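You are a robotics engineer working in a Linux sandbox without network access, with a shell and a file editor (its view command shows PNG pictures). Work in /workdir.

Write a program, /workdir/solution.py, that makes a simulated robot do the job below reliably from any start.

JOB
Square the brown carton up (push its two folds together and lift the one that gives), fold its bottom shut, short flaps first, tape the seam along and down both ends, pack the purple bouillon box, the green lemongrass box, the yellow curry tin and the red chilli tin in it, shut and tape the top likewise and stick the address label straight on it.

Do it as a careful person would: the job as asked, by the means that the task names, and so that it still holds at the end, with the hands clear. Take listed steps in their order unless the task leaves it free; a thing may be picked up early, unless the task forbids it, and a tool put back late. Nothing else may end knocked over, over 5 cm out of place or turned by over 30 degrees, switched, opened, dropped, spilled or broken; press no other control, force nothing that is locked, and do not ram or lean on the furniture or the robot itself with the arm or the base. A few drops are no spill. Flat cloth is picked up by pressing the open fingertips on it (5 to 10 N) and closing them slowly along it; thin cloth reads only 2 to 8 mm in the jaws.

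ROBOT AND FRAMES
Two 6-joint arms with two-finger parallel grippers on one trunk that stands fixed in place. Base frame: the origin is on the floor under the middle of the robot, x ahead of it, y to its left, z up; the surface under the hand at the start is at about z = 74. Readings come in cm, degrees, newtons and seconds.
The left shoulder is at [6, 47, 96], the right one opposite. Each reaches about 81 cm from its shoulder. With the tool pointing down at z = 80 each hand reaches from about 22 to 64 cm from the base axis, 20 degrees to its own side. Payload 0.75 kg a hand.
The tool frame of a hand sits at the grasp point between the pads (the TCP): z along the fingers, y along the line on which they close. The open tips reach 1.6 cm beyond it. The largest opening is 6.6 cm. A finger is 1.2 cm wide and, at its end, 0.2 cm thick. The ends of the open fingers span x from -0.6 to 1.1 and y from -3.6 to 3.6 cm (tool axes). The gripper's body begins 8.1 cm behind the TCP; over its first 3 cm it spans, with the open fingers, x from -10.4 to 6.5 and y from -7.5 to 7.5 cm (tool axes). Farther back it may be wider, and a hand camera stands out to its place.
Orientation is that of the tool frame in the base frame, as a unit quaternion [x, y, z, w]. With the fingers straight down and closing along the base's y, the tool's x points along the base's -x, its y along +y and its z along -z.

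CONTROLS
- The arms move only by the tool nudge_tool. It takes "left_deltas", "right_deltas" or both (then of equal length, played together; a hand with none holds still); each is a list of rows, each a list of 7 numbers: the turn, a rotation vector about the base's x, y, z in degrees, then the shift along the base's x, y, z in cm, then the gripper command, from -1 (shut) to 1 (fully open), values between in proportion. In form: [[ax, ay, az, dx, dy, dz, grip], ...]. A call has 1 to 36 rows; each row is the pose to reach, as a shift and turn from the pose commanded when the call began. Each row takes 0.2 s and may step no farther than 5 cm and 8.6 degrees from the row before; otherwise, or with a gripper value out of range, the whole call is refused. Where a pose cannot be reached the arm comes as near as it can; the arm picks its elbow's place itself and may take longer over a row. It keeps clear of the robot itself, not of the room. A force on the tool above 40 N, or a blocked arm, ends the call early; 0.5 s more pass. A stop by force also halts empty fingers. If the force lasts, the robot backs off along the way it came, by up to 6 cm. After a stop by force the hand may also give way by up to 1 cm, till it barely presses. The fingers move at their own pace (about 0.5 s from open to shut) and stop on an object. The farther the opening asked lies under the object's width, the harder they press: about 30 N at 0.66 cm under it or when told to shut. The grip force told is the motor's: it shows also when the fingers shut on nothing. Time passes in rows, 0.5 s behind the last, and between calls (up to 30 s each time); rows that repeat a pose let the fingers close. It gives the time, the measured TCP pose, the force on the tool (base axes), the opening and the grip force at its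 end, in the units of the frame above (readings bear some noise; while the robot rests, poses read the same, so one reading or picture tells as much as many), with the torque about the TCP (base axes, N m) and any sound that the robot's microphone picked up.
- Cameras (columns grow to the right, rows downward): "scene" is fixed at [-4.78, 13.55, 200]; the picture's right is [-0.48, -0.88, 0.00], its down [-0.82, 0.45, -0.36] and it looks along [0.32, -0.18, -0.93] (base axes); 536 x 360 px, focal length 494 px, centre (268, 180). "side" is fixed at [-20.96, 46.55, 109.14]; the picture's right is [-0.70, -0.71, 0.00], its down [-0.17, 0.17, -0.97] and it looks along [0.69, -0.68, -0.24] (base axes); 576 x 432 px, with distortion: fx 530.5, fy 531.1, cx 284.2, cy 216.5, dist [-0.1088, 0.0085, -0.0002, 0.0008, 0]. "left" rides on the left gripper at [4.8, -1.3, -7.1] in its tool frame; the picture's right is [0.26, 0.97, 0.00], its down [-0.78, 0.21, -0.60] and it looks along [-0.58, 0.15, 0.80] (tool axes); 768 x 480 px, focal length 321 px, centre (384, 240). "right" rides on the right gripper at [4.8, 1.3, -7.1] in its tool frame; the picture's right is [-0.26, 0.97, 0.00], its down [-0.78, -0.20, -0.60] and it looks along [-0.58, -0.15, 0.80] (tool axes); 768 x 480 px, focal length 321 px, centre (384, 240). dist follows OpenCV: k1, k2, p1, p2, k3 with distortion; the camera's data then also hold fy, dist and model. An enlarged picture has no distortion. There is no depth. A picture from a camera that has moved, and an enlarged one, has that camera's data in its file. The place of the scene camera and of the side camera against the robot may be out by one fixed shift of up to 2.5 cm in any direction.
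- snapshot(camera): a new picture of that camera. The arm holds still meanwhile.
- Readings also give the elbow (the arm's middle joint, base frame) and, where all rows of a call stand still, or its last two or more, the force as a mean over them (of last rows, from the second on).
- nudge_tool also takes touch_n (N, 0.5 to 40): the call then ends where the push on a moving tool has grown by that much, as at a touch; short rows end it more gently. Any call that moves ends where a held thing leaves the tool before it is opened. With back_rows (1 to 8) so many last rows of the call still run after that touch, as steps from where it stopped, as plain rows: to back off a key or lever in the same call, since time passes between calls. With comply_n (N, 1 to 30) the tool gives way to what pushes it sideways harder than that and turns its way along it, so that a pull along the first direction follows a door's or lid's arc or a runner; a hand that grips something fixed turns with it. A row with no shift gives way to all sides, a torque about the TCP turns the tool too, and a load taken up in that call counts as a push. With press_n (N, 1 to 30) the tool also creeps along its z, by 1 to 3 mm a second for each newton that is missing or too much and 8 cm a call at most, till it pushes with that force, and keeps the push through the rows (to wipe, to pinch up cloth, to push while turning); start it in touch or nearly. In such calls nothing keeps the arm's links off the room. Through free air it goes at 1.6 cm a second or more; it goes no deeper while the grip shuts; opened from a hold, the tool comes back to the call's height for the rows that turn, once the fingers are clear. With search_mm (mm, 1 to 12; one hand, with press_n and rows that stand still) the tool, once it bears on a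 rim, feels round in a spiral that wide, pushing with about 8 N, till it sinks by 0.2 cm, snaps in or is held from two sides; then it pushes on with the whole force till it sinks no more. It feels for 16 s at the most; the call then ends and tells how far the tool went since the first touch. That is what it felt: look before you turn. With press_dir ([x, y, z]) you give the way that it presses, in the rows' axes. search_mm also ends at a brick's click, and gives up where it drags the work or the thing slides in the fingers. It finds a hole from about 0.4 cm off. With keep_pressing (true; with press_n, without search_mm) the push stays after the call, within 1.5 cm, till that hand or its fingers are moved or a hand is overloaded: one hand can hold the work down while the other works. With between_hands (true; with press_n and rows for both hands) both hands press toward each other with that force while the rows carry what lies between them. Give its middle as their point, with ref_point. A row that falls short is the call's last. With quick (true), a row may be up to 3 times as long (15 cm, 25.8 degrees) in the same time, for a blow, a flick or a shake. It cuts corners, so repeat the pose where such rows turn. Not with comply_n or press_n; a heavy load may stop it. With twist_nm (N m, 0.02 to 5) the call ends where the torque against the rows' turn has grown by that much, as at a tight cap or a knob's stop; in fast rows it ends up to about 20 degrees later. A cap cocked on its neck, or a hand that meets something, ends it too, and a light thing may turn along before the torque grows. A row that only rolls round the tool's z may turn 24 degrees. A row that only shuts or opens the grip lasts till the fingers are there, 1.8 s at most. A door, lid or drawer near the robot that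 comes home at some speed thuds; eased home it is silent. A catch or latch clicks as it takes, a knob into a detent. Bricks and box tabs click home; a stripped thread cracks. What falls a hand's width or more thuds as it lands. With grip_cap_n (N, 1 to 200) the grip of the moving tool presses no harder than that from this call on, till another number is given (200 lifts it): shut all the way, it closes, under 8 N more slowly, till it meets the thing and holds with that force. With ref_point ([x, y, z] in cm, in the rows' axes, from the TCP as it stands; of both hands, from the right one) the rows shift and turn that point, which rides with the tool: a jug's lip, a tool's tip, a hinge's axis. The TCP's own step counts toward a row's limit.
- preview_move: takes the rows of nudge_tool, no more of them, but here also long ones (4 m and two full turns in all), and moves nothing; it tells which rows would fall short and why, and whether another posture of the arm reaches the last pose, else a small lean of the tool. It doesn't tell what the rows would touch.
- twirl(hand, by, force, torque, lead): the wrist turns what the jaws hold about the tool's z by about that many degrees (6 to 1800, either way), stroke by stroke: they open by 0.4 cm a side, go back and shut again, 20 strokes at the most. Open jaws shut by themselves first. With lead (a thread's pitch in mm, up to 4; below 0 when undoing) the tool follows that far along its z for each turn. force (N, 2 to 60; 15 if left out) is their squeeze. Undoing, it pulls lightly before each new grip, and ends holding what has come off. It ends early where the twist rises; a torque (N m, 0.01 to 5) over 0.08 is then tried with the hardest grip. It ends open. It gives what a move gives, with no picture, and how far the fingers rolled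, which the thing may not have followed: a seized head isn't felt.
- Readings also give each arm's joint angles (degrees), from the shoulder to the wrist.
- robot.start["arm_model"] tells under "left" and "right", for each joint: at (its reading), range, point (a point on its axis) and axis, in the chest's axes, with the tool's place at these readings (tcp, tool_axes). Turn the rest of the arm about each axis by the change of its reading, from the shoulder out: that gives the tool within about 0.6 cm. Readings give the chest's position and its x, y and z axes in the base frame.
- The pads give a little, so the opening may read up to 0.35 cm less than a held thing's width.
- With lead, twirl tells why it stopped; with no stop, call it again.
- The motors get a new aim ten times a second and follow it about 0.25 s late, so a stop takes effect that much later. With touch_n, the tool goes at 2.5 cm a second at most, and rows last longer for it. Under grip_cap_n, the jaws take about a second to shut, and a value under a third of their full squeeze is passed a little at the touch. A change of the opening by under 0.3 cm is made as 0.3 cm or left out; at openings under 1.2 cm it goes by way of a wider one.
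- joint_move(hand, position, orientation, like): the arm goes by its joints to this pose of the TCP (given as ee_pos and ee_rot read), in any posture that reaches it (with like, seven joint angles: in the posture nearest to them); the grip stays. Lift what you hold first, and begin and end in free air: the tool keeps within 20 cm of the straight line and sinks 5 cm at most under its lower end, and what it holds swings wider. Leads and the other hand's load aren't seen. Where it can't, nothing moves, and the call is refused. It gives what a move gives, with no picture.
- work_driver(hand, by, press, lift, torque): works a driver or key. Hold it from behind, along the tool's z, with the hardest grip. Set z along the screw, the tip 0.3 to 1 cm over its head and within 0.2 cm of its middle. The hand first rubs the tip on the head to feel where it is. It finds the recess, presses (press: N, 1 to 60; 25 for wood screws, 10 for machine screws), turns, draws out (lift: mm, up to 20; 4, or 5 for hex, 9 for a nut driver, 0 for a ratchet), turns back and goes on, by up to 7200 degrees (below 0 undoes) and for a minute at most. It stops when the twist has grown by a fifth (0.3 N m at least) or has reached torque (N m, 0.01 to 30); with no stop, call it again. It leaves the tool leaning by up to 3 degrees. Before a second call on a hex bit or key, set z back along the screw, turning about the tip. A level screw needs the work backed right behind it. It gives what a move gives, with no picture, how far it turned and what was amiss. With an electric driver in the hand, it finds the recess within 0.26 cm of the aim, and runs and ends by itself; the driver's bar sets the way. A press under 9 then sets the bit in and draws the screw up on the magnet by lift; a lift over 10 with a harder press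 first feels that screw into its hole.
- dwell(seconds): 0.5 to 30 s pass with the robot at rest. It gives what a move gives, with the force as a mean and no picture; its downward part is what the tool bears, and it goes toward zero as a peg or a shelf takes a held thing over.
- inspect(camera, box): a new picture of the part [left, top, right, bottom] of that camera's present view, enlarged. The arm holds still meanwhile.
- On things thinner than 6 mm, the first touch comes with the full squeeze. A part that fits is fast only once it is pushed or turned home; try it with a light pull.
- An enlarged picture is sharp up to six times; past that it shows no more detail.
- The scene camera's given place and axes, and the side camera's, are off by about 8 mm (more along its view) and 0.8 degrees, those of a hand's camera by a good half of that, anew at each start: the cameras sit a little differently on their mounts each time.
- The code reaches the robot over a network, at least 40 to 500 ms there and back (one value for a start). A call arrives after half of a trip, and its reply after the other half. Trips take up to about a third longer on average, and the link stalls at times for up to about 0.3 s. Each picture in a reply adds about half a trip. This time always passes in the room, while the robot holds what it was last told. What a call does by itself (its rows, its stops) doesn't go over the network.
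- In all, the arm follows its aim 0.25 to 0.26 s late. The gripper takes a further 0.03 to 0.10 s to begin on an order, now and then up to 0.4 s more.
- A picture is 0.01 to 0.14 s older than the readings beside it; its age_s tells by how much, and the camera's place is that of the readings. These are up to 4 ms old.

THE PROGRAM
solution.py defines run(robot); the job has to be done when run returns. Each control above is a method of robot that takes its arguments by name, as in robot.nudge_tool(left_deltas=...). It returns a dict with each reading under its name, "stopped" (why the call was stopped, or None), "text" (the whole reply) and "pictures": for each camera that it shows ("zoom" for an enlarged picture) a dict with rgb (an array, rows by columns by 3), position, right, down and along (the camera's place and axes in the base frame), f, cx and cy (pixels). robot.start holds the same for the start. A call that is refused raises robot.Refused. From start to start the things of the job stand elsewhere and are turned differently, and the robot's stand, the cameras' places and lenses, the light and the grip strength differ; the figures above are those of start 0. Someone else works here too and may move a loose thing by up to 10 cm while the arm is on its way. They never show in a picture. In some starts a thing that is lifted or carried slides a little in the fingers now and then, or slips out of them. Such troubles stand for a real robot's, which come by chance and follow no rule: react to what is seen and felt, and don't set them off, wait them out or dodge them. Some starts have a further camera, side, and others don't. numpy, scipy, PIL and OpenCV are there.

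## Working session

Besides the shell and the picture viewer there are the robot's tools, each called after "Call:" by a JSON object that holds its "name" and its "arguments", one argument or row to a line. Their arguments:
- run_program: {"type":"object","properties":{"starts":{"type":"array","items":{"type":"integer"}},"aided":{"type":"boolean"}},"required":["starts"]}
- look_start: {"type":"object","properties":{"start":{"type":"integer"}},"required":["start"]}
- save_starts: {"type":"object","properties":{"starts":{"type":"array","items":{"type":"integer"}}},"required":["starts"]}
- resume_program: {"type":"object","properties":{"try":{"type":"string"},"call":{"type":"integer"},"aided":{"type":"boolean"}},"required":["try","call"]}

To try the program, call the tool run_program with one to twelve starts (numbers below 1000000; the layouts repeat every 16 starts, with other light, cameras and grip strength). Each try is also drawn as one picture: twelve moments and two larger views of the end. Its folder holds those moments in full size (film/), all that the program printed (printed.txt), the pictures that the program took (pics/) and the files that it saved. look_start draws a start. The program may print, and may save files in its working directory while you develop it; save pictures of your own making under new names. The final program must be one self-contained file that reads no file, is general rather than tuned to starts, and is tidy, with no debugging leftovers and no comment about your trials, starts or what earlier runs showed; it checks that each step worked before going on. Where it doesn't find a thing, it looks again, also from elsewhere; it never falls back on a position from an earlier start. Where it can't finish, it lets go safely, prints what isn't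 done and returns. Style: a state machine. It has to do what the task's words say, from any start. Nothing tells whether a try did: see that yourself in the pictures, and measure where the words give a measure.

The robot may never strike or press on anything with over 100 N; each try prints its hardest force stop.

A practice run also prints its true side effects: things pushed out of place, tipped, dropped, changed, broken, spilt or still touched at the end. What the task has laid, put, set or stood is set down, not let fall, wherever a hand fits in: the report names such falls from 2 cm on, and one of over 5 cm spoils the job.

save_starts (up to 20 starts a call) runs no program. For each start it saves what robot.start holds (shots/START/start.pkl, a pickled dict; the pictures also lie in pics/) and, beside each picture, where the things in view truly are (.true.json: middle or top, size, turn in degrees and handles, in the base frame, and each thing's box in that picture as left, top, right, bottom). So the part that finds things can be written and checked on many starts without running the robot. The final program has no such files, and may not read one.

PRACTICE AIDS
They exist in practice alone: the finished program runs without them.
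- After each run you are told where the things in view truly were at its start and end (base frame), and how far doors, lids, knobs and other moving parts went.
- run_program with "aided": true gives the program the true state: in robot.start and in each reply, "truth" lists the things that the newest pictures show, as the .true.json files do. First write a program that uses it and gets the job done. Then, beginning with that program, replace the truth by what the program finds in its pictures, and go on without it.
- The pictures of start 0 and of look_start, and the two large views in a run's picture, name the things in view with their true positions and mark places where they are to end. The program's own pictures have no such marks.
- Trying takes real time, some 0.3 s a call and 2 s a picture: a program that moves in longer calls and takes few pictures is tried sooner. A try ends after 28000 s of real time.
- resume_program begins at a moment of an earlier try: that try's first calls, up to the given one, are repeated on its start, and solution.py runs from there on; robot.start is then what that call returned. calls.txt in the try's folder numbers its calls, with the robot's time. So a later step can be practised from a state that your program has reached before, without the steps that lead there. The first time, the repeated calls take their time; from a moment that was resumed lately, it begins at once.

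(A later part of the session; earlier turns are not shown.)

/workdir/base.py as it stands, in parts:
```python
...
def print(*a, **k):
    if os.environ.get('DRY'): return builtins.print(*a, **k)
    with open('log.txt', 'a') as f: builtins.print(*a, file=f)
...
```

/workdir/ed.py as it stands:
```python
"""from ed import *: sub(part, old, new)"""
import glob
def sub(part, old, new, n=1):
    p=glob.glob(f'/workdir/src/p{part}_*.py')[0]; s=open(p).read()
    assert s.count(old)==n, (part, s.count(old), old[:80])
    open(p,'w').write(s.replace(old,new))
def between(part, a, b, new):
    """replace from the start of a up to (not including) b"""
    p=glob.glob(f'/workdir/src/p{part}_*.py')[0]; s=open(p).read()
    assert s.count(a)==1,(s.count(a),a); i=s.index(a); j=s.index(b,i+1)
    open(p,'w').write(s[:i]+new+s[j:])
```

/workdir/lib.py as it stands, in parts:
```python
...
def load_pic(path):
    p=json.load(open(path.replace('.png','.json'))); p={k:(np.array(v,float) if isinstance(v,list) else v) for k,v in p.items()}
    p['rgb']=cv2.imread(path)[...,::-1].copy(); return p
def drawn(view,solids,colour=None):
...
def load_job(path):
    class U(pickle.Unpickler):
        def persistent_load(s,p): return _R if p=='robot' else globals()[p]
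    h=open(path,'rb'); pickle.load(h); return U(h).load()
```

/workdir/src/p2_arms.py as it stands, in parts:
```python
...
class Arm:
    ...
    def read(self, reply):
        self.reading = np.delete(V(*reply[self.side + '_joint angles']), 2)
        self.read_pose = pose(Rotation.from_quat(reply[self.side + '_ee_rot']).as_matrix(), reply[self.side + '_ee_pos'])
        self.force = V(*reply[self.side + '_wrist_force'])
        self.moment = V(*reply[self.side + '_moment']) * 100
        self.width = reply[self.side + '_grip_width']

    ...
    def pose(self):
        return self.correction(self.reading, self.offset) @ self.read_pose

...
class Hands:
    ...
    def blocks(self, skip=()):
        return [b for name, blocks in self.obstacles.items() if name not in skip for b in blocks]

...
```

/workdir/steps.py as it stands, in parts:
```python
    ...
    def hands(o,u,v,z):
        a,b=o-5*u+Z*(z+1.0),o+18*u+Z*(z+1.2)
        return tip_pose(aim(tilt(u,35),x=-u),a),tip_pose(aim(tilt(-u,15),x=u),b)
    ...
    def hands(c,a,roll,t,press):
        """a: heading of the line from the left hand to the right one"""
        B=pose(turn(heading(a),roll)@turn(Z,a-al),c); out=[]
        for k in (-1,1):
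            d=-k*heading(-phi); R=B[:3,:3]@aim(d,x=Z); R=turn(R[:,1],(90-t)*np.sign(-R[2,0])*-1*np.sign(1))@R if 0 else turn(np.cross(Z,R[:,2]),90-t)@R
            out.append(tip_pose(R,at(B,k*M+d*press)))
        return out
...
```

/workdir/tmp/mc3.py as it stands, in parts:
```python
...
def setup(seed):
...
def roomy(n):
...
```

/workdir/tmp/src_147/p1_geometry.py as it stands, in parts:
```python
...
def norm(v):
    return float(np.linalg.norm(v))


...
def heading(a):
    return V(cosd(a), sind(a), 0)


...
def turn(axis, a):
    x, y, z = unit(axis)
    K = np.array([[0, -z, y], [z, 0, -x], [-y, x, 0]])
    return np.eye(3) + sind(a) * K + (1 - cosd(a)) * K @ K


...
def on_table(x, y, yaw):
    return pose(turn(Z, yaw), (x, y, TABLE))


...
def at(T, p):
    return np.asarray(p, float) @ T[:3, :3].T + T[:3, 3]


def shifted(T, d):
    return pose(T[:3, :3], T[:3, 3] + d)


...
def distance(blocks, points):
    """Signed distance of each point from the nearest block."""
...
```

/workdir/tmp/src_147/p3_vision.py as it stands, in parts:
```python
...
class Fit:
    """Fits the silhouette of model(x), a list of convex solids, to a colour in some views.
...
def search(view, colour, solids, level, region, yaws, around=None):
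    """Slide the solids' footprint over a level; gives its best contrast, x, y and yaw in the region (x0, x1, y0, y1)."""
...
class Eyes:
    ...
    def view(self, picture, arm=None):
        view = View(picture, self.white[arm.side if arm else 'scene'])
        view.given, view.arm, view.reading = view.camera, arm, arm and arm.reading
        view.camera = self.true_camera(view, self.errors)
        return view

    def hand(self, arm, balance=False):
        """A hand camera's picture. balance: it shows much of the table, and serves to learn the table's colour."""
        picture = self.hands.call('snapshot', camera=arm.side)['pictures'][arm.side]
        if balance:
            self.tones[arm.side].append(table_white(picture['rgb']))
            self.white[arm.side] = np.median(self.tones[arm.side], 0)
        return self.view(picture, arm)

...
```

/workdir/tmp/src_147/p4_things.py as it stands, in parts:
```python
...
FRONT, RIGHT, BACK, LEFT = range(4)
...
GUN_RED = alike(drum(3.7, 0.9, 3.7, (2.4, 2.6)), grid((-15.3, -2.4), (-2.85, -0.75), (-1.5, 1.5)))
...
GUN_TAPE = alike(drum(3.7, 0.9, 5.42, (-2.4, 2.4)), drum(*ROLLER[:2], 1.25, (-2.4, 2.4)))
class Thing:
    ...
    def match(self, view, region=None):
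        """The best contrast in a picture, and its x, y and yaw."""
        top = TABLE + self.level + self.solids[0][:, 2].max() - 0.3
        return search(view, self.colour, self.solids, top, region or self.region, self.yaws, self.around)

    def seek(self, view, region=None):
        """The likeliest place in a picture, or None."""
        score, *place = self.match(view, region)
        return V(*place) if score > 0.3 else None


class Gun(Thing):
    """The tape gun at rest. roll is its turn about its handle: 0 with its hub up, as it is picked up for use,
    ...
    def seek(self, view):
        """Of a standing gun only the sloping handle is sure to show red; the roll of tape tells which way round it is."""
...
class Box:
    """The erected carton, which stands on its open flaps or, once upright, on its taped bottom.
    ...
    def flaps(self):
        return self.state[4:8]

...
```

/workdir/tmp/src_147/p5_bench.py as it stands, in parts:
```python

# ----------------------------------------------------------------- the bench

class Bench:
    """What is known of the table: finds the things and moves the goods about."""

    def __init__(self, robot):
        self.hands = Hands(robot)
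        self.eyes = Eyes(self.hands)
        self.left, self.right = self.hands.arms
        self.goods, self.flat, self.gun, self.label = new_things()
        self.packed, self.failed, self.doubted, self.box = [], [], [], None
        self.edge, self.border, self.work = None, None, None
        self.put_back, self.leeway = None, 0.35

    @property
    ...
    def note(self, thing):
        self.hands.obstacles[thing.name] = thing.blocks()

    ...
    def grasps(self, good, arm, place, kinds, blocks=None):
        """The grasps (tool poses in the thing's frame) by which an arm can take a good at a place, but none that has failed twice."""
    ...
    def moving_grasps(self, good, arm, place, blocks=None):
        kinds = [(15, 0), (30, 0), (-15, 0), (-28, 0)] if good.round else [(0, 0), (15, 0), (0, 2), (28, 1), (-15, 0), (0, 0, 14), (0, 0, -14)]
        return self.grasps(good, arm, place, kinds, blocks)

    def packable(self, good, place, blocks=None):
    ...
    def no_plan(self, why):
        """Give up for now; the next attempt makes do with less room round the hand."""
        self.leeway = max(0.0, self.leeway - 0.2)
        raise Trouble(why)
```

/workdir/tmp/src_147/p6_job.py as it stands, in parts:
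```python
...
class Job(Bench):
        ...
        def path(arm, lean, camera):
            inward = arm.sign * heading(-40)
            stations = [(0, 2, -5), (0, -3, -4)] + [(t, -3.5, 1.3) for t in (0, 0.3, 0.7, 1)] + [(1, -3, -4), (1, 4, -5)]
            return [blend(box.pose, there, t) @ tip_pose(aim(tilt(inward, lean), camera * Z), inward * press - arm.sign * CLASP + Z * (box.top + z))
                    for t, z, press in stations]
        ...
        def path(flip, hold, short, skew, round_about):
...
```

```bash
cd /workdir && ls tmp/*.py | tr '\n' ' ' | cut -c1-3000; echo; grep -h "is not where it was" runs/1[2-4]*_start*/log.txt | grep '^!!' | sort | uniq -c; ls -d runs/1[2-4]*_start* | wc -l; cat lib.py | head -40
```

```text
tmp/an1.py tmp/br.py tmp/bx.py tmp/c.py tmp/cl.py tmp/covstat.py tmp/cv.py tmp/d.py tmp/e1.py tmp/eg.py tmp/el.py tmp/fg.py tmp/fg2.py tmp/fixture.py tmp/fixture2.py tmp/fx_creep.py tmp/fx_drops.py tmp/fx_tuck.py tmp/g120.py tmp/g150.py tmp/g150b.py tmp/gp.py tmp/gp2.py tmp/gs.py tmp/gunreach.py tmp/k1.py tmp/k2.py tmp/lab.py tmp/lab2.py tmp/lb.py tmp/lean.py tmp/m77.py tmp/mc.py tmp/mc2.py tmp/mc3.py tmp/pk.py tmp/r1.py tmp/rg.py tmp/rg2.py tmp/rl.py tmp/rt.py tmp/sc.py tmp/sc2.py tmp/sf.py tmp/sf2.py tmp/sf3.py tmp/sf4.py tmp/sp.py tmp/sp2.py tmp/st.py tmp/st1.py tmp/st2.py tmp/steps_pin.py tmp/t.py tmp/t1.py tmp/t10.py tmp/t11.py tmp/t12.py tmp/t13.py tmp/t14.py tmp/t2.py tmp/t3.py tmp/t4.py tmp/t5.py tmp/t6.py tmp/t7.py tmp/t8.py tmp/t9.py tmp/top.py tmp/tp.py tmp/tri.py tmp/ug.py tmp/x1.py tmp/x2.py tmp/x3.py tmp/x4.py tmp/x5.py tmp/x6.py tmp/x7.py tmp/x79.py 

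     11 !! find_gun: the tape gun is not where it was
      2 !! make_room: the purple bouillon box is not where it was
      2 !! make_room: the red chilli tin is not where it was
      4 !! make_room: the yellow curry tin is not where it was
     12 !! pack: the green lemongrass box is not where it was
      6 !! pack: the purple bouillon box is not where it was
      5 !! pack: the red chilli tin is not where it was
      3 !! pack: the yellow curry tin is not where it was
141
"""exec the parts into one namespace: from lib import *"""
import glob,os,sys,pickle,json,time
for _f in sorted(glob.glob('/workdir/src/p*.py')): exec(compile(open(_f).read(),_f,'exec'),globals())
np.set_printoptions(precision=2,suppress=True,linewidth=170)
def load_pic(path):
    p=json.load(open(path.replace('.png','.json'))); p={k:(np.array(v,float) if isinstance(v,list) else v) for k,v in p.items()}
    p['rgb']=cv2.imread(path)[...,::-1].copy(); return p
def drawn(view,solids,colour=None):
    im=np.ascontiguousarray(view.rgb[...,::-1]); S=view.local(np.array(solids))
    for uv,W in view.outlines(S).values(): cv2.polylines(im,[np.round(uv*8).astype(np.int32)],True,(255,200,0),1,cv2.LINE_AA,3)
    r=colour and view.rim(S)
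    if r:
        st=np.maximum(r[4],.9); f,g,h=find_edges(view.tint(colour),view.hidden(colour),r[2],r[3]*st[:,None],5); hit=g&(np.abs(f*st/r[4])<2.5)
        for p,a,b in zip(r[2],hit,h):
            if a or not b: cv2.circle(im,tuple(np.round(p).astype(int).tolist()),2,(0,255,0) if a else (0,0,255),-1)
    return im
class _R:
    start={}; Refused=KeyError
def load_job(path):
    class U(pickle.Unpickler):
        def persistent_load(s,p): return _R if p=='robot' else globals()[p]
    h=open(path,'rb'); pickle.load(h); return U(h).load()
```

```bash
cd /workdir && cat tmp/mc3.py; sed -n 860,935p src/p6_job.py
```

```text
"""a good is moved while packing: python3 tmp/mc3.py first last  (pickles the stuck cases)"""
import sys; sys.path.insert(0,'/workdir')
import lib; from lib import *
import dry as D
LAY=D.LAY
def setup(seed):
    rng=np.random.default_rng(seed); n=seed%16; rb=D.Mock(n); L=LAY[n]; J=rb.job=Job(rb); ev=[]
    J.flat.place=(V(*D.FLAT[n]) if n in D.FLAT else np.array(L['brown carton'],float))
    J.gun.place=V(*D.GUN[n]) if n in D.GUN else np.array(L['gun?'],float); p=L['address label']+(0,0,90); p[2]=(p[2]+90)%180-90; J.label.place=p
    for g in J.goods: g.place=np.array(L[g.name],float)
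    for t in J.goods+[J.flat,J.gun,J.label]: J.note(t)
    J.edge=min(t.points[:,0].min() for t in J.goods+[J.flat]); J.border=min(22,max(g.points[:,1].max() for g in J.goods)+2.5); J.work=V(np.clip(J.edge+11.5,40,41),-14.5,-46)
    for a in J.hands.arms: a.reading=PARKED.copy()
    J.park=lambda *a: None; J.locate=lambda *a: None
    return J,rng,ev
def roomy(n):
    f=f'/workdir/tmp/room{n}.pkl'
    if not os.path.exists(f):
        J,rng,ev=setup(n)
        def moved(g,arm,K,p): g.place=p.copy(); J.note(g)
        J.move_good=moved
        class Drag(Exception): pass
        def grip(*a,**k): raise Drag
        J.right.grip=grip; sp=J.scoop_place
        def scoop(): r=sp(); J.target=r[0]; return r
        J.scoop_place=scoop
        for k in range(22):
            try:
                if J.make_room()=='stand_up': break
            except Drag: J.flat.place=J.target.copy(); J.note(J.flat)
        pickle.dump([g.place for g in J.goods],open(f,'wb'))
    return pickle.load(open(f,'rb'))
def case(seed):
    J,rng,ev=setup(seed); t0=time.time(); ok=True
    for g,p in zip(J.goods,roomy(seed%16)): g.place=p+rng.normal(0,(.3,.3,2)); J.note(g)
    J.box=Box(J.work+rng.normal(0,(.5,.5,1.5)),90,True); J.box.flaps[[FRONT,BACK]]=-24.5; J.note(J.box)
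    victim=[J.goods[rng.integers(4)]]
    def jog(g):
        if victim!=[g]: return False
        victim.clear(); bl=J.hands.blocks([g.name,'carton'])+J.box.blocks()[:1]
        for _ in range(300):
            p=g.place+np.r_[heading(rng.uniform(0,360))[:2]*rng.uniform(4,10),0]; h=at(on_table(*p),g.hull[g.hull[:,2]==0]+Z)
            if distance(bl,h).min()>1.0 and h[:,0].min()>J.edge-1 and h[:,1].max()<J.border+3 and h[:,0].max()<64:
                g.place=p; J.note(g); ev.append(f'JOG{g.name[:3]}{p.round().astype(int)}'); return True
    def moved(g,arm,K,p):
        if not jog(g): ev.append(f'{g.name[:3]}{arm.side[0].upper()}>{p[:2].round().astype(int)}'); g.place=p+rng.normal(0,(.25,.25,1)); J.note(g)
    J.move_good=moved
    def slide(goal): ev.append(f'BOX{(goal-J.work).round().astype(int)}'); J.box.state[:3]=goal+rng.normal(0,(.5,.5,1.5)); J.note(J.box)
    J.slide_box=slide
    effort=0
    while J.loose:
        g=J.loose[0]; effort+=1
        if effort>22: ok=False; ev.append('STUCK '+str([g.place.round().astype(int).tolist() for g in J.loose])); break
        try:
            if J.packable(g,g.place):
                if not jog(g): J.packed.append(g); del J.hands.obstacles[g.name]; ev.append('+'+g.name[:3]); effort=0
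            else: J.bring_in_reach(g)
        except Trouble as e: ev.append('!'); effort+=3 if J.leeway else 8
    case.job=J
    return ok,f'{seed} L{seed%16} cpu {time.time()-t0:.0f} '+' '.join(ev)
if __name__=='__main__':
    from multiprocessing import Pool
    Pool(2).map(roomy,range(16)); R=[]
    seeds=eval(sys.argv[1])
    for ok,line in Pool(2).imap(case,seeds):
        R.append(ok)
        if not ok or 'BOX' in line or len(seeds)<40: print(line[:260],flush=True)
    print(sum(R),'of',len(R),'failed',[s for s,r in zip(seeds,R) if not r])
        return 'pack'

    def packing_path(self, good, K, facing, roll):
        """Tool poses down into the carton: the boxes lie side by side in its middle, clear of the short flaps' swing,
        and each tin stands on a box. The hand rolls to reach a side while its body stays between the flaps."""
        pitch = min(0, 15 - np.degrees(np.arccos(-K[2, 2])))
        path = []
        for z, share in ((19.5 - good.level, 0), (8, 0), (4, 1), (0, 1)):
            T = pose(turn(X, roll * good.row * share) @ turn(Z, facing) @ turn(Y, pitch) @ turn(Z, -bearing(K[:3, 0])))
            foot = V(0, (3.7 if good.round else 3.25) * good.row * share, good.level + z - at(T, good.hull)[:, 2].min())
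            path.append(self.box.pose @ shifted(T, foot) @ K)
        return path

    def pack(self):
        arm, box, good = self.right, self.box, self.loose[0]
        self.park(self.left, self.right)
        self.see_box()
        if self.find_inside(good, arm, glance=True):
            return 'pack' if self.loose else 'short_flaps'
        self.locate(self.loose, self.hands.arms)
        grasps = list(self.packing_grasps(good, good.place))
        if not grasps:
            self.bring_in_reach(good)
            return 'pack'
        K = arm.choose(grasps, lambda K: [good.pose @ K])
        self.take(good, arm, K)
        good.level = self.floor_for(good)

        def worth(how):
            path = self.packing_path(good, K, *how)
            hand = np.vstack([at(T, arm.shapes[round(good.width + 1)]) for T in dense(path, 1.5)])
            return box.room_inside(hand) - how[1] / 50 + min(arm.plan(path)[0], 5)
        try:
            how = max([(facing, roll) for facing in (0, 180) for roll in range(8, 21, 2)], key=worth)
            arm.goto(self.packing_path(good, K, *how))
            self.check_grip(good, arm)
            self.see_box(arm)
            path = self.packing_path(good, K, *how)
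            arm.move(path[0])
            arm.settle(path[0], 1)
            bottom, path = path[-1][2, 3], [shifted(T, arm.lag) for T in path]
            arm.move(path[1], cm=2, carrying=True)
            arm.move(path[2:], cm=1.2, loaded=True, carrying=True)
            if arm.pose[2, 3] - bottom > 0.75:
                path[2:] = [shifted(T, box.pose[:3, 1] * 0.7 * good.row) for T in path[2:]]
                arm.move(path[2:], cm=1.2, loaded=True, carrying=True)
        finally:
            good.level = 0.0
        self.release(good, arm)
        arm.move(path[2::-1], cm=2, loaded=True)
        if not self.find_inside(good, arm):
            raise Trouble(f'the {good.name} is not in the carton')
        return 'pack' if self.loose else 'short_flaps'

    def floor_for(self, good):
        return 2 * BOARD + sum(g.height for g in self.packed if g.row == good.row)

    def find_inside(self, good, arm, glance=False):
        """Look into the carton for a good; one that is found there counts as packed."""
        x, y = self.box.state[:2]
        target = V(x, y, TABLE + 3)
        view = self.eyes.scene(self.box.points) if glance else self.peek(arm, target, [Z * 31 + heading(a) * 2 for a in (0, 180)])
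        good.level = self.floor_for(good)
        place = good.seek(view, (x - 10, x + 10, y - 10, y + 10))
        if place is None or (np.abs(at(inv(self.box.pose), V(*place[:2], 0))[:2]) > (10, 6.5)).any():
            good.level = 0.0
            return False
        good.place = place
        good.fit([view], place)
        self.hands.obstacles.pop(good.name, None)
        self.packed.append(good)
        self.done = 3 if self.loose else 4
        return True

    # The label
```

```bash
cd /workdir && cat > tmp/mv.py <<'EOF'
from lib import *
import re
for f in sorted(glob.glob('runs/1[0-4]*_start*/log.txt')):
    L=open(f).read().splitlines()
    for i,l in enumerate(L):
        m=re.match(r'!! (\w+): the (.*) is not where it was',l)
        if m and 'gun' not in m[2] and m[2] not in('carton','address label'):
            ts=[(j,float(re.search(r' t (\d+)',x)[1])) for j,x in enumerate(L) if x.startswith('== ')]
            before=[t for j,t in ts if j<i][-1]; after=[t for j,t in ts if j>i]
            fits=[re.search(r'x\[([^\]]*)\]',x)[1] for x in L[i-8:i+25] if x.startswith(' fit') and f' {m[2].split()[0]} ' in x and float(re.search(r'share (\S+)',x)[1])>0.6]
            prev=[re.search(r'x\[([^\]]*)\]',x)[1] for x in L[:i] if x.startswith(' fit') and f' {m[2].split()[0]} ' in x and float(re.search(r'share (\S+)',x)[1])>0.75]
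            nxt=[re.search(r'x\[([^\]]*)\]',x)[1] for x in L[i:] if x.startswith(' fit') and f' {m[2].split()[0]} ' in x and float(re.search(r'share (\S+)',x)[1])>0.6]
            if not nxt: continue
            a,b=[np.array(s.split(),float) for s in (prev[-1],nxt[0])]
            print(f[5:17],m[1],m[2][:6],a[:3],b[:3],round(norm(a[:2]-b[:2]),1),'reach',[round(min(norm(p[:2]-(6,47)),norm(p[:2]-(6,-47)))) for p in (a,b)])
EOF
PYTHONPATH=.:$PYTHONPATH python3 tmp/mv.py
```

```text
(no output)
```

```bash
cd /workdir && grep -n -B6 -A14 "is not where it was" runs/147_start150/log.txt | cut -c1-170 | head -40
```

```text
127-    fit 088_033 red share 0.00 n 0 x[55.4 8.2 -0. ] sd 0.85 | tin [61.1, 0.6, 75.8] 130.0 t0
128-    make_room:1477 <genexpr>:1477 move_aside:1249 move_good:1239 take:1198 sight:1119
129-89 119s inspe scene
130-90 119s snaps left
131-91 119s snaps right
132-      truth front[37.5 -5.  74.2] yaw -102.0 tilt 0 f0 l0 sq2
133:!! make_room: the red chilli tin is not where it was
134-92 123s clear:1336<let_go:1351 nudge R2 tip[33.1 -69.6 104.9] lag[0 -0 -0] a0 F[-1 -1 -1] w6.60
135-93 124s clear:1336<let_go:1351 nudge L2 tip[55.2 8.3 78.8] lag[-0 -0 0] a0 F[-1 1 1] w6.60
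136-94 127s clear:1339<let_go:1351 nudge L8 tip[54.1 8.9 88 ] lag[0.2 -0.2 0.7] a1 F[2 -2 -4] w6.60
137-95 129s park:1070<let_go:1351 joint L0 tip[47.5 54.8 104.6] q[-11 -3 96 1 66 -2]
138-96 130s park:1070<let_go:1351 joint L0 tip[33.1 69.8 104.9] q[-39 -24 120 -2 50 -1]
139-== make_room at call 96 t 130 cpu 12
140-97 130s views:1083<make_room:1472 snaps scene
141-98 130s confirm:1097<make_room:1472 inspe scene
142-    fit 098_034 card share 0.99 n 375 x[37.6 -4.9 -102.1] sd 0.02
143-      truth front[37.5 -5. 74.2] yaw -102.0 tilt 0 
144-99 130s confirm:1097<make_room:1472 inspe scene
145-    fit 099_035 purple share 0.99 n 78 x[32. 18.1 36.7] sd 0.06 | box [31.8, 18.1, 75.6] 37.0 t0
146-100 130s confirm:1097<make_room:1472 inspe scene
147-    fit 100_036 green share 1.00 n 76 x[45. 26.2 27.9] sd 0.06 | box [44.8, 26.2, 75.7] -152.0 t0 | pot [26.2, 62.2, 75.8] -90.0 t0
```

```bash
cd /workdir && sed -i "s/x.startswith(' fit')/x.strip().startswith('fit')/g" tmp/mv.py && PYTHONPATH=.:$PYTHONPATH python3 tmp/mv.py
```

```text
100_start46/ pack purple [33.4 18.1 16.2] [40.3 20.9 16.5] 7.4 reach [40, 43]
105_start59/ pack yellow [51.7 11.6  0. ] [44.9 16.  -0. ] 8.1 reach [58, 50]
105_start60/ pack yellow [41.9  4.6  0. ] [37.7  1.2  0. ] 5.4 reach [56, 56]
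116_start69/ make_room red ch [ 56.7 -12.7  -0. ] [ 58.2 -18.3   0. ] 5.8 reach [61, 60]
116_start78/ make_room yellow [50.4  4.   0. ] [49.6 13.6 -0. ] 9.6 reach [62, 55]
129_start75/ pack purple [ 36.6   9.  177.6] [ 43.5   5.4 177.3] 7.8 reach [49, 56]
129_start81/ pack green  [32.1 10.4 44.9] [26.3 12.1 43.6] 6.0 reach [45, 40]Traceback (most recent call last):
  File "/workdir/tmp/mv.py", line 14, in <module>
    a,b=[np.array(s.split(),float) for s in (prev[-1],nxt[0])]
                                             ~~~~^^^^
IndexError: list index out of range
```

```bash
cd /workdir && sed -i "s/if not nxt: continue/if not nxt or not prev: continue/" tmp/mv.py && PYTHONPATH=.:$PYTHONPATH python3 tmp/mv.py | tail -n +8
```

```text
131_start87/ pack red ch [39.3 11.7 -0. ] [31.7 15.9 -0. ] 8.7 reach [49, 40]
139_start110 pack purple [33.5 18.3 16.2] [41.7 17.9 15.1] 8.2 reach [40, 46]
139_start111 pack red ch [37.6 13.2 -0. ] [42. 22.  0.] 9.8 reach [46, 44]
139_start112 pack green  [31.3 15.1 12.9] [37.9 12.4 12.7] 7.1 reach [41, 47]
141_start121 pack green  [27.7  1.7  0.4] [31.7  5.5  1.8] 5.5 reach [50, 49]
141_start125 pack green  [ 33.   11.  131.1] [ 30.2   4.9 134.8] 6.7 reach [45, 49]
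141_start125 pack green  [ 30.2   4.9 134.8] [ 30.2   4.9 134.7] 0.0 reach [49, 49]
141_start125 pack green  [ 30.2   4.9 134.7] [ 30.2   4.9 134.7] 0.0 reach [49, 49]
141_start125 pack green  [ 30.2   4.9 134.7] [ 30.2   4.9 134.7] 0.0 reach [49, 49]
141_start125 pack green  [ 30.2   4.9 134.7] [ 30.2   4.9 134.7] 0.0 reach [49, 49]
141_start129 make_room yellow [42.7  2.4  0. ] [49.5  6.8  0. ] 8.1 reach [58, 59]
145_start120 pack red ch [52.1 28.2  0. ] [58.8 31.4 -0. ] 7.4 reach [50, 55]
145_start128 pack purple [ 27.3   3.1 120.3] [ 26.   -2.1 122.4] 5.4 reach [49, 49]
145_start133 pack green  [ 26.6  11.6 120.5] [ 27.3  -0.1 136.4] 11.7 reach [41, 52]
145_start133 pack red ch [36.  6. -0.] [42.   3.8 -0. ] 6.4 reach [51, 56]
145_start134 pack yellow [41.  11.6 -0. ] [33.4  6.4  0. ] 9.2 reach [50, 49]
145_start135 make_room yellow [42.6  2.2 -0. ] [50.7  2.6  0. ] 8.1 reach [58, 63]
145_start142 pack red ch [39.7 12.1  0. ] [46.  15.9 -0. ] 7.4 reach [49, 51]
146_start139 pack yellow [52.9  9.8 -0. ] [50.2  2.4  0. ] 7.9 reach [60, 63]
146_start140 make_room yellow [43.2  2.7 -0. ] [51.8  0.5  0. ] 8.9 reach [58, 65]
146_start141 make_room purple [ 33.5  -0.6 156.9] [ 31.7  -6.1 157.1] 5.8 reach [54, 48]
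146_start146 pack purple [27.9 10.3 90.1] [32.2  4.6 91.7] 7.1 reach [43, 50]
146_start147 make_room red ch [55.8 -1.8 -0. ] [56.5 -7.6  0. ] 5.8 reach [67, 64]
147_start150 make_room red ch [55.4  8.2 -0. ] [61.2  0.6 -0. ] 9.6 reach [63, 72]
147_start151 make_room yellow [42.7  2.4 -0. ] [35.6  4.4 -0. ] 7.4 reach [58, 52]
147_start151 pack purple [27.6  0.4 30.3] [27.6  0.5 30.4] 0.1 reach [51, 51]
147_start153 pack green  [27.3  1.6  0.2] [27.3  1.5  0.5] 0.1 reach [50, 50]
147_start155 pack green  [ 33.4  19.1 105.3] [ 31.2  10.9 105.4] 8.5 reach [39, 44]
147_start159 pack yellow [48.1 10.7  0. ] [40.4  4.5 -0. ] 9.9 reach [56, 55]
```

```bash
cd /workdir && cat > tmp/mc4.py <<'EOF'
"""share of jogged goods for which no hand has a grasp (other goods ignored)"""
import sys; sys.path[:0]=['/workdir','/workdir/tmp']
from mc3 import *
def one(seed):
    J,rng,ev=setup(seed); J.leeway=0.0
    early=[g for g,p in zip(J.goods,roomy(seed%16)) if norm(g.place[:2]-p[:2])>1]
    k=rng.integers(4+len(early))
    if k<4:
        for g,p in zip(J.goods,roomy(seed%16)): g.place=p.copy(); J.note(g)
        J.box=Box(J.work,90,True); J.box.flaps[[FRONT,BACK]]=-24.5; J.note(J.box); g=J.goods[k]
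        bl=J.hands.blocks([g.name,'carton'])+J.box.blocks()[:1]
    else: g=early[k-4]; bl=J.hands.blocks([g.name])
    for _ in range(300):
        p=g.place+np.r_[heading(rng.uniform(0,360))[:2]*rng.uniform(5,10),0]; h=at(on_table(*p),g.hull[g.hull[:,2]==0]+Z)
        if distance(bl,h).min()>1.0 and h[:,0].min()>J.edge-1 and h[:,1].max()<36 and h[:,0].max()<66: break
    else: return None
    fixed=J.gun.blocks()+J.label.blocks()
    ok=any(next(J.moving_grasps(g,a,p,fixed),None) is not None for a in J.hands.arms)
    return ok,f'{seed} L{seed%16} {k<4} {g.name[:6]} {p.round()} reach {min(norm(p[:2]-(6,47)),norm(p[:2]-(6,-47))):.1f} label {J.label.place.round()} gap {distance(fixed,h).min():.1f}'
if __name__=='__main__':
    from multiprocessing import Pool
    Pool(2).map(roomy,range(16))
    R=[r for r in Pool(2).map(one,range(800)) if r]
    for ok,l in R:
        if not ok: print(l)
    print(sum(ok for ok,l in R),len(R))
EOF
time PYTHONPATH=.:$PYTHONPATH python3 tmp/mc4.py | tail -50
```

```text
56 L8 True green  [ 41.  32. 159.] reach 37.7 label [ 63.  22. -15.] gap 13.4
86 L6 True red ch [ 58.  -1. 130.] reach 69.2 label [61. 20.  1.] gap 13.2
91 L11 True yellow [ 60.   5. -25.] reach 68.3 label [ 63.  15. -11.] gap 1.9
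179 L3 False red ch [ 62.   4. 156.] reach 70.3 label [58. 19. 10.] gap 6.5
346 L10 True yellow [56.  1. 40.] reach 67.9 label [57. 14.  2.] gap 3.7
387 L3 True green  [  32.   32. -159.] reach 30.0 label [58. 19. 10.] gap 17.4
548 L4 True green  [38. 32. -9.] reach 35.7 label [58. 17. 10.] gap 11.9
550 L6 True red ch [ 64.   3. 130.] reach 72.6 label [61. 20.  1.] gap 9.2
579 L3 False red ch [ 61.  -4. 156.] reach 70.2 label [58. 19. 10.] gap 14.5
687 L15 True red ch [ 52.  16. 159.] reach 55.2 label [58. 17. 10.] gap 1.1
778 L10 False yellow [57.  2. 10.] reach 67.9 label [57. 14.  2.] gap 3.0
782 793
real	0m19.091s
user	0m36.588s
sys	0m0.690s
```

```bash
cd /workdir && python3 - <<'EOF'
from ed import *
sub(5,"""        kinds = [(15, 0), (30, 0), (-15, 0), (-28, 0)] if good.round else [(0, 0), (15, 0), (0, 2), (28, 1), (-15, 0), (0, 0, 14), (0, 0, -14)]
        return self.grasps(good, arm, place, kinds, blocks)
""","""        for_tins = [(lean, 0) for lean in (15, 30, -15, -28, 38, 45)]
        for_boxes = [(0, 0), (15, 0), (0, 2), (28, 1), (-15, 0), (0, 0, 14), (0, 0, -14), (15, 3.3)]
        return self.grasps(good, arm, place, for_tins if good.round else for_boxes, blocks)
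""")
EOF
time PYTHONPATH=.:$PYTHONPATH python3 tmp/mc4.py | tail -50
```

```text
56 L8 True green  [ 41.  32. 159.] reach 37.7 label [ 63.  22. -15.] gap 13.4
91 L11 True yellow [ 60.   5. -25.] reach 68.3 label [ 63.  15. -11.] gap 1.9
179 L3 False red ch [ 62.   4. 156.] reach 70.3 label [58. 19. 10.] gap 6.5
387 L3 True green  [  32.   32. -159.] reach 30.0 label [58. 19. 10.] gap 17.4
548 L4 True green  [38. 32. -9.] reach 35.7 label [58. 17. 10.] gap 11.9
550 L6 True red ch [ 64.   3. 130.] reach 72.6 label [61. 20.  1.] gap 9.2
687 L15 True red ch [ 52.  16. 159.] reach 55.2 label [58. 17. 10.] gap 1.1
786 793
real	0m19.084s
user	0m36.542s
sys	0m0.611s
```

```bash
cd /workdir && python3 - <<'EOF'
from ed import *
sub(5,"""        for_tins = [(lean, 0) for lean in (15, 30, -15, -28, 38, 45)]
        for_boxes = [(0, 0), (15, 0), (0, 2), (28, 1), (-15, 0), (0, 0, 14), (0, 0, -14), (15, 3.3)]
        return self.grasps(good, arm, place, for_tins if good.round else for_boxes, blocks)
""","""        kinds = [(15, 0), (30, 0), (-15, 0), (-28, 0)] if good.round else [(0, 0), (15, 0), (0, 2), (28, 1), (-15, 0), (0, 0, 14), (0, 0, -14)]
        if self.leeway < LEEWAY:
            kinds += [(37, 0), (42, 0), (48, 0)] if good.round else [(40, 1)] + [(lean, 0, roll) for lean in (0, 20) for roll in (24, -24)]
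        return self.grasps(good, arm, place, kinds, blocks)
""")
sub(5,"None, 0.35\n","None, LEEWAY\n")
sub(5,"""the bench

class""","""the bench

LEEWAY = 0.35


class""")
sub(5,"makes do with less room round the hand.","makes do with less room round the hand and with awkward grasps.")
EOF
time PYTHONPATH=.:$PYTHONPATH python3 tmp/mc4.py | tail -50; cat src/p3_vision.py | sed -n '/^class Fit/,/^def coverage/p'
```

```text
91 L11 True yellow [ 60.   5. -25.] reach 68.3 label [ 63.  15. -11.] gap 1.9
179 L3 False red ch [ 62.   4. 156.] reach 70.3 label [58. 19. 10.] gap 6.5
687 L15 True red ch [ 52.  16. 159.] reach 55.2 label [58. 17. 10.] gap 1.1
790 793
class Fit:
    """Fits the silhouette of model(x), a list of convex solids, to a colour in some views.

    spread holds the prior deviations, or the covariance, of x; reach is how far the rim is sought, in mm.
    share is the part of the visible rim that was found, count the number of its points."""

    def __init__(self, views, colour, model, start, spread, reach, tolerance=2.5):
        start, spread = np.array(start, float), np.asarray(spread, float)
        self.x, self.cov = start.copy(), spread if spread.ndim == 2 else np.diag(spread ** 2)
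        self.share, self.count, prior = 0.0, 0, np.linalg.inv(self.cov)
        images = [(view, view.tint(colour), view.hidden(colour)) for view in views]
        reaches = [reach] + [int(max(5, reach * 0.62 ** k)) for k in range(int(np.log(max(reach, 5) / 5) / 0.478) + 3)]
        for reach in reaches:
            variants = [np.array(model(self.x + d)) for d in np.vstack([0 * start, 0.01 * np.eye(len(start))])]
            parts = [p for p in (self.measure(*image, variants, reach) for image in images) if p]
            if not parts:
                self.share, self.count = 0.0, 0
                return
            J, found, good, hidden = map(np.concatenate, zip(*parts))
            step = np.zeros(len(start))
            for scale in (1.0, 0.6, 0.4, 0.3):
                weight = good / (1 + ((found - J @ step) / (scale * reach)) ** 2) ** 2 / max(2.0, reach / 3) ** 2
                self.cov = np.linalg.inv(J.T * weight @ J + prior)
                step = self.cov @ (J.T * weight @ found + prior @ (start - self.x))
            self.x += step
            hit = good & (np.abs(found - J @ step) < tolerance)
            self.count, self.share = int(hit.sum()), hit.sum() / max(1, (hit | ~hidden).sum())

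    @staticmethod
    def measure(view, tint, dark, variants, reach):
        """Per rim point: its motion with each parameter and its distance to the edge (mm), and find_edges' flags."""
        rim = view.rim(view.local(variants[0]))
        if rim is None:
            return None
        which, W, uv, normal, scale = rim
        stride = np.maximum(scale, 0.9)
        found, good, hidden = find_edges(tint, dark, uv, normal * stride[:, None], reach)
        across = np.array([np.sum(view.pixel(np.einsum('nk,nkj->nj', W, S[which])) * normal, 1) for S in variants])
        return ((across[1:] - across[0]) / 0.01 / scale).T, found * stride / scale, good, hidden


def search(view, colour, solids, level, region, yaws, around=None):
    """Slide the solids' footprint over a level; gives its best contrast, x, y and yaw in the region (x0, x1, y0, y1)."""
    k = 3.0
    r = int(k * (max(np.linalg.norm(S[:, :2], axis=1).max() for S in list(solids) + (around or [])) + 2))
    xs, ys = (np.arange(lo * k - r, hi * k + r) / k for lo, hi in (region[:2], region[2:]))
    image = sample(view.tint(colour), view.pixel(np.stack(np.meshgrid(xs, ys, [level]), -1)[:, :, 0]))

    def footprint(shapes, yaw):
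        mask = np.zeros((2 * r + 1, 2 * r + 1), np.uint8)
        for S in shapes:
            cv2.fillConvexPoly(mask, cv2.convexHull(np.round((S @ turn(Z, yaw).T)[:, :2] * k + r).astype(np.int32)), 1)
        return mask

    best = []
    for yaw in yaws:
        inside = footprint(solids, yaw)
        ring = (footprint(around, yaw) if around else cv2.dilate(inside, cv2.getStructuringElement(cv2.MORPH_ELLIPSE, (11, 11)))) & (1 - inside)
        score = cv2.matchTemplate(image, (inside / inside.sum() - ring / ring.sum()).astype(np.float32), cv2.TM_CCORR)
        row, column = np.unravel_index(score.argmax(), score.shape)
        best.append((float(score.max()), xs[column + r], ys[row + r], yaw))
    return max(best)


def likeliest(views, colour, model, options):
    """The option whose silhouette covers the most of a colour and the least of anything else."""
    images = [((view.tint(colour) - 0.45) * (1 - view.hidden(colour)))[::2, ::2] for view in views]

    def score(x):
        solids, total = model(x), 0.0
        for view, evidence in zip(views, images):
            cover = np.zeros(evidence.shape, np.uint8)
            for uv, _ in view.outlines(view.local(solids)).values():
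                cv2.fillConvexPoly(cover, np.round(uv * 4).astype(np.int32), 1, cv2.LINE_8, 3)
            total += float(np.sum(evidence * cover))
        return total
    return max(options, key=score)


def coverage(view, points, aside):
real	0m19.500s
user	0m37.347s
sys	0m0.664s
```

```bash
cd /workdir && ls runs/147_start156/pics | sed -n 1,400p | grep -v json | awk 'NR>118 && NR<150' | tr '\n' ' '; ls runs/147_start156/job_*find_gun*; grep -n -i "gun" runs/147_start156/*.txt | grep -v "^runs/147_start156/log\|calls\|printed" | head; sed -n '/^def drum/,/^$/p' src/p1_geometry.py; grep -n "def scene" -A16 src/p3_vision.py; grep -n '^30[0-9] \|^31[0-6] ' runs/147_start156/log.txt | cut -c1-100
```

```text
375_scene.png 376_zoom.png 378_right.png 381_right.png 384_right.png 386_zoom.png 387_left.png 388_right.png 394_scene.png 395_zoom.png 396_zoom.png 397_scene.png 398_zoom.png 399_zoom.png 401_right.png 404_right.png 407_right.png 409_zoom.png 414_zoom.png 415_left.png 416_scene.png 417_zoom.png 418_scene.png 419_zoom.png 421_right.png 424_right.png 427_right.png 429_zoom.png 430_left.png 431_right.png 437_scene.png runs/147_start156/job_509.8_find_gun.pkl
runs/147_start156/job_568.8_find_gun.pkl
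runs/147_start156/job_628.8_find_gun.pkl
runs/147_start156/job_688.7_find_gun.pkl
runs/147_start156/job_748.7_find_gun.pkl
runs/147_start156/job_808.7_find_gun.pkl
runs/147_start156/job_868.5_find_gun.pkl
def drum(x, y, radius, z):
    """Corners of an upright cylinder."""
    return np.array([heading(a) * radius + (x, y, h) for a in range(0, 360, 20) for h in z])

248:    def scene(self, points=None, border=5.0):
249-        """The scene camera's picture, enlarged on the points if there are any."""
250-        if points is None:
251-            return self.view(self.hands.call('snapshot', camera='scene')['pictures']['scene'])
252-        whole, points = self.overview, np.reshape(points, (-1, 3))
253-        uv, pad = whole.pixel(points), border * whole.f / whole.local(points)[:, 2].min()
254-        half = whole.size * np.clip(((np.ptp(uv, axis=0) / 2 + pad) / whole.size).max(), 1 / 12, 0.5)
255-        middle = np.clip((uv.min(0) + uv.max(0)) / 2, half, whole.size - half)
256-        box = [int(round(c)) for c in np.r_[middle - half, middle + half]]
257-        return self.view(self.hands.call('inspect', camera='scene', box=box)['pictures']['zoom'])
258-
259-    def calibrate(self, view, solids):
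260-        """Refine the errors from one more picture of the flat carton; tells whether it fitted."""
261-        def model(x):
262-            camera = nudged(x[33:], view.camera[:3, 3]) @ self.true_camera(view, x)
263-            return at(view.camera @ inv(camera) @ on_table(*x[30:33]), solids)
264-        view.camera = self.true_camera(view, self.errors)
411:300 496s inspe scene
412:301 496s snaps left
413:302 496s snaps right
416:303 499s clear:1336<let_go:1351 nudge R2 tip[56.5 -26.7 111.8] lag[-0 0 -0.1] a0 F[0 1 -3] w2.48
417:304 501s clear:1336<let_go:1351 nudge L2 tip[37.4 -13.4 95.5] lag[-0.3 0.4 -2.5] a2 F[0 -1 -4] w
418:305 503s clear:1339<let_go:1351 nudge L8 tip[35 -11.5 104.3] lag[-0.1 0.6 -2.7] a3 F[1 -2 -4] w6
419:306 505s park:1070<let_go:1351 joint R0 tip[32.8 -69.8 104.8] q[-41 -24 120 1 50 -2]
420:307 508s park:1070<let_go:1351 joint L0 tip[45.1 53.5 122.9] q[-3 -24 96 -16 53 18]
421:308 510s park:1070<let_go:1351 joint L0 tip[33.7 69.6 105.4] q[-40 -24 120 2 48 -3]
423:309 510s views:1083<find_gun:1962 snaps scene
424:310 510s confirm:1097<find_gun:1964 inspe scene
426:311 510s confirm:1097<find_gun:1964 inspe scene
428:312 510s views:1085<find_gun:1962 snaps scene
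429:313 510s confirm:1097<find_gun:1964 inspe scene
431:314 510s confirm:1097<find_gun:1964 inspe scene
433:315 517s peek:1078<find_gun:1962 joint R0 tip[28.2 -40.2 102.7] q[-3 -24 120 22 88 -2]
434:316 517s peek:1079<find_gun:1962 snaps right
```

```bash
cd /workdir && grep -n "def view" -A10 src/p3_vision.py | head -30; cat > tmp/ask.py <<'EOF'
from lib import *
R='runs/147_start156/'
job=load_job(R+'job_628.8_find_gun.pkl')
wide=job.eyes.view(load_pic(R+'pics/394_scene.png')); close=job.eyes.view(load_pic(R+'pics/395_zoom.png'))
gun=Gun(0,(20,78,-68,-2),range(-180,180,4)); place=gun.seek(wide); print(place)
hull=np.vstack([GUN_RED[1],*GUN_TAPE])
def propped(x):
    T=on_table(*x[:3])@pose(turn(Y,x[3])@turn(X,x[4]))
    return shifted(T,Z*(at(on_table(0,0,0)@gun.rest,hull)[:,2].min()-at(T@gun.rest,hull)[:,2].min()))
t=time.time()
ims=[]
for p,r in product((-20,0,20),(-20,0,20)):
    f=Fit([close],'red',lambda x:at(propped(x),gun.solids),np.r_[place,p,r],(2,2,6,10,10),16)
    g=Fit([close],'tape',lambda x:at(propped(x)@gun.rest,GUN_TAPE[:1]),f.x,f.cov,10)
    print(p,r,f.x,round(f.share,2),np.sqrt(np.diag(f.cov)),'|',g.x,round(g.share,2))
    ims.append(drawn(close,list(at(propped(g.x),gun.solids))+list(at(propped(g.x)@gun.rest,GUN_TAPE))))
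print(time.time()-t)
cv2.imwrite('tmp/m.png',cv2.resize(np.vstack([np.hstack(ims[i:i+3]) for i in (0,3,6)]),(1400,940)))
EOF
PYTHONPATH=.:$PYTHONPATH python3 tmp/ask.py
```

```text
234:    def view(self, picture, arm=None):
235-        view = View(picture, self.white[arm.side if arm else 'scene'])
236-        view.given, view.arm, view.reading = view.camera, arm, arm and arm.reading
237-        view.camera = self.true_camera(view, self.errors)
238-        return view
239-
240-    def hand(self, arm, balance=False):
241-        """A hand camera's picture. balance: it shows much of the table, and serves to learn the table's colour."""
242-        picture = self.hands.call('snapshot', camera=arm.side)['pictures'][arm.side]
243-        if balance:
244-            self.tones[arm.side].append(table_white(picture['rgb']))
[ 69.33 -40.67  80.  ]
-20 -20 [ 70.8  -39.71  87.76 -12.64 -25.81] 0.54 [0.2  0.15 0.77 1.27 1.52] | [ 71.37 -40.05  85.84 -10.16 -27.71] 0.46
-20 0 [ 70.57 -39.61  86.23 -16.3  -19.01] 0.53 [0.18 0.11 0.82 1.17 1.3 ] | [ 70.57 -39.62  86.31 -16.17 -19.22] 0.36
-20 20 [ 69.55 -39.61  79.87 -18.    20.18] 0.22 [0.94 0.13 3.46 5.01 8.34] | [ 69.82 -39.57  80.18 -17.76  12.81] 0.11
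0 -20 [ 70.82 -39.75  87.49 -12.14 -25.43] 0.54 [0.09 0.1  0.63 0.99 1.53] | [ 70.91 -39.71  87.39 -12.61 -26.57] 0.27
0 0 [ 70.72 -39.79  87.5  -11.56 -23.26] 0.54 [0.1  0.1  0.68 1.04 1.65] | [ 70.76 -39.78  87.37 -11.67 -23.61] 0.25
0 20 [ 71.05 -39.81  80.94  -7.99   8.07] 0.29 [0.32 0.16 1.35 2.02 2.81] | [ 70.33 -39.83  85.04 -11.77   2.7 ] 0.19
20 -20 [ 68.92 -41.99  76.93  11.26 -12.93] 0.53 [0.23 0.21 1.97 2.46 2.34] | [ 69.05 -41.9   77.57  10.15 -13.03] 0.4
20 0 [ 69.01 -41.92  79.14  11.1  -11.22] 0.49 [0.22 0.21 1.94 2.4  2.06] | [ 69.2  -41.81  79.57   9.64 -12.23] 0.44
20 20 [ 69.29 -40.43  79.87  18.97  20.17] 0.02 [1.97 0.54 5.99 9.8  9.85] | [ 69.74 -41.09  77.48  11.88   1.55] 0.56
0.30179905891418457
```

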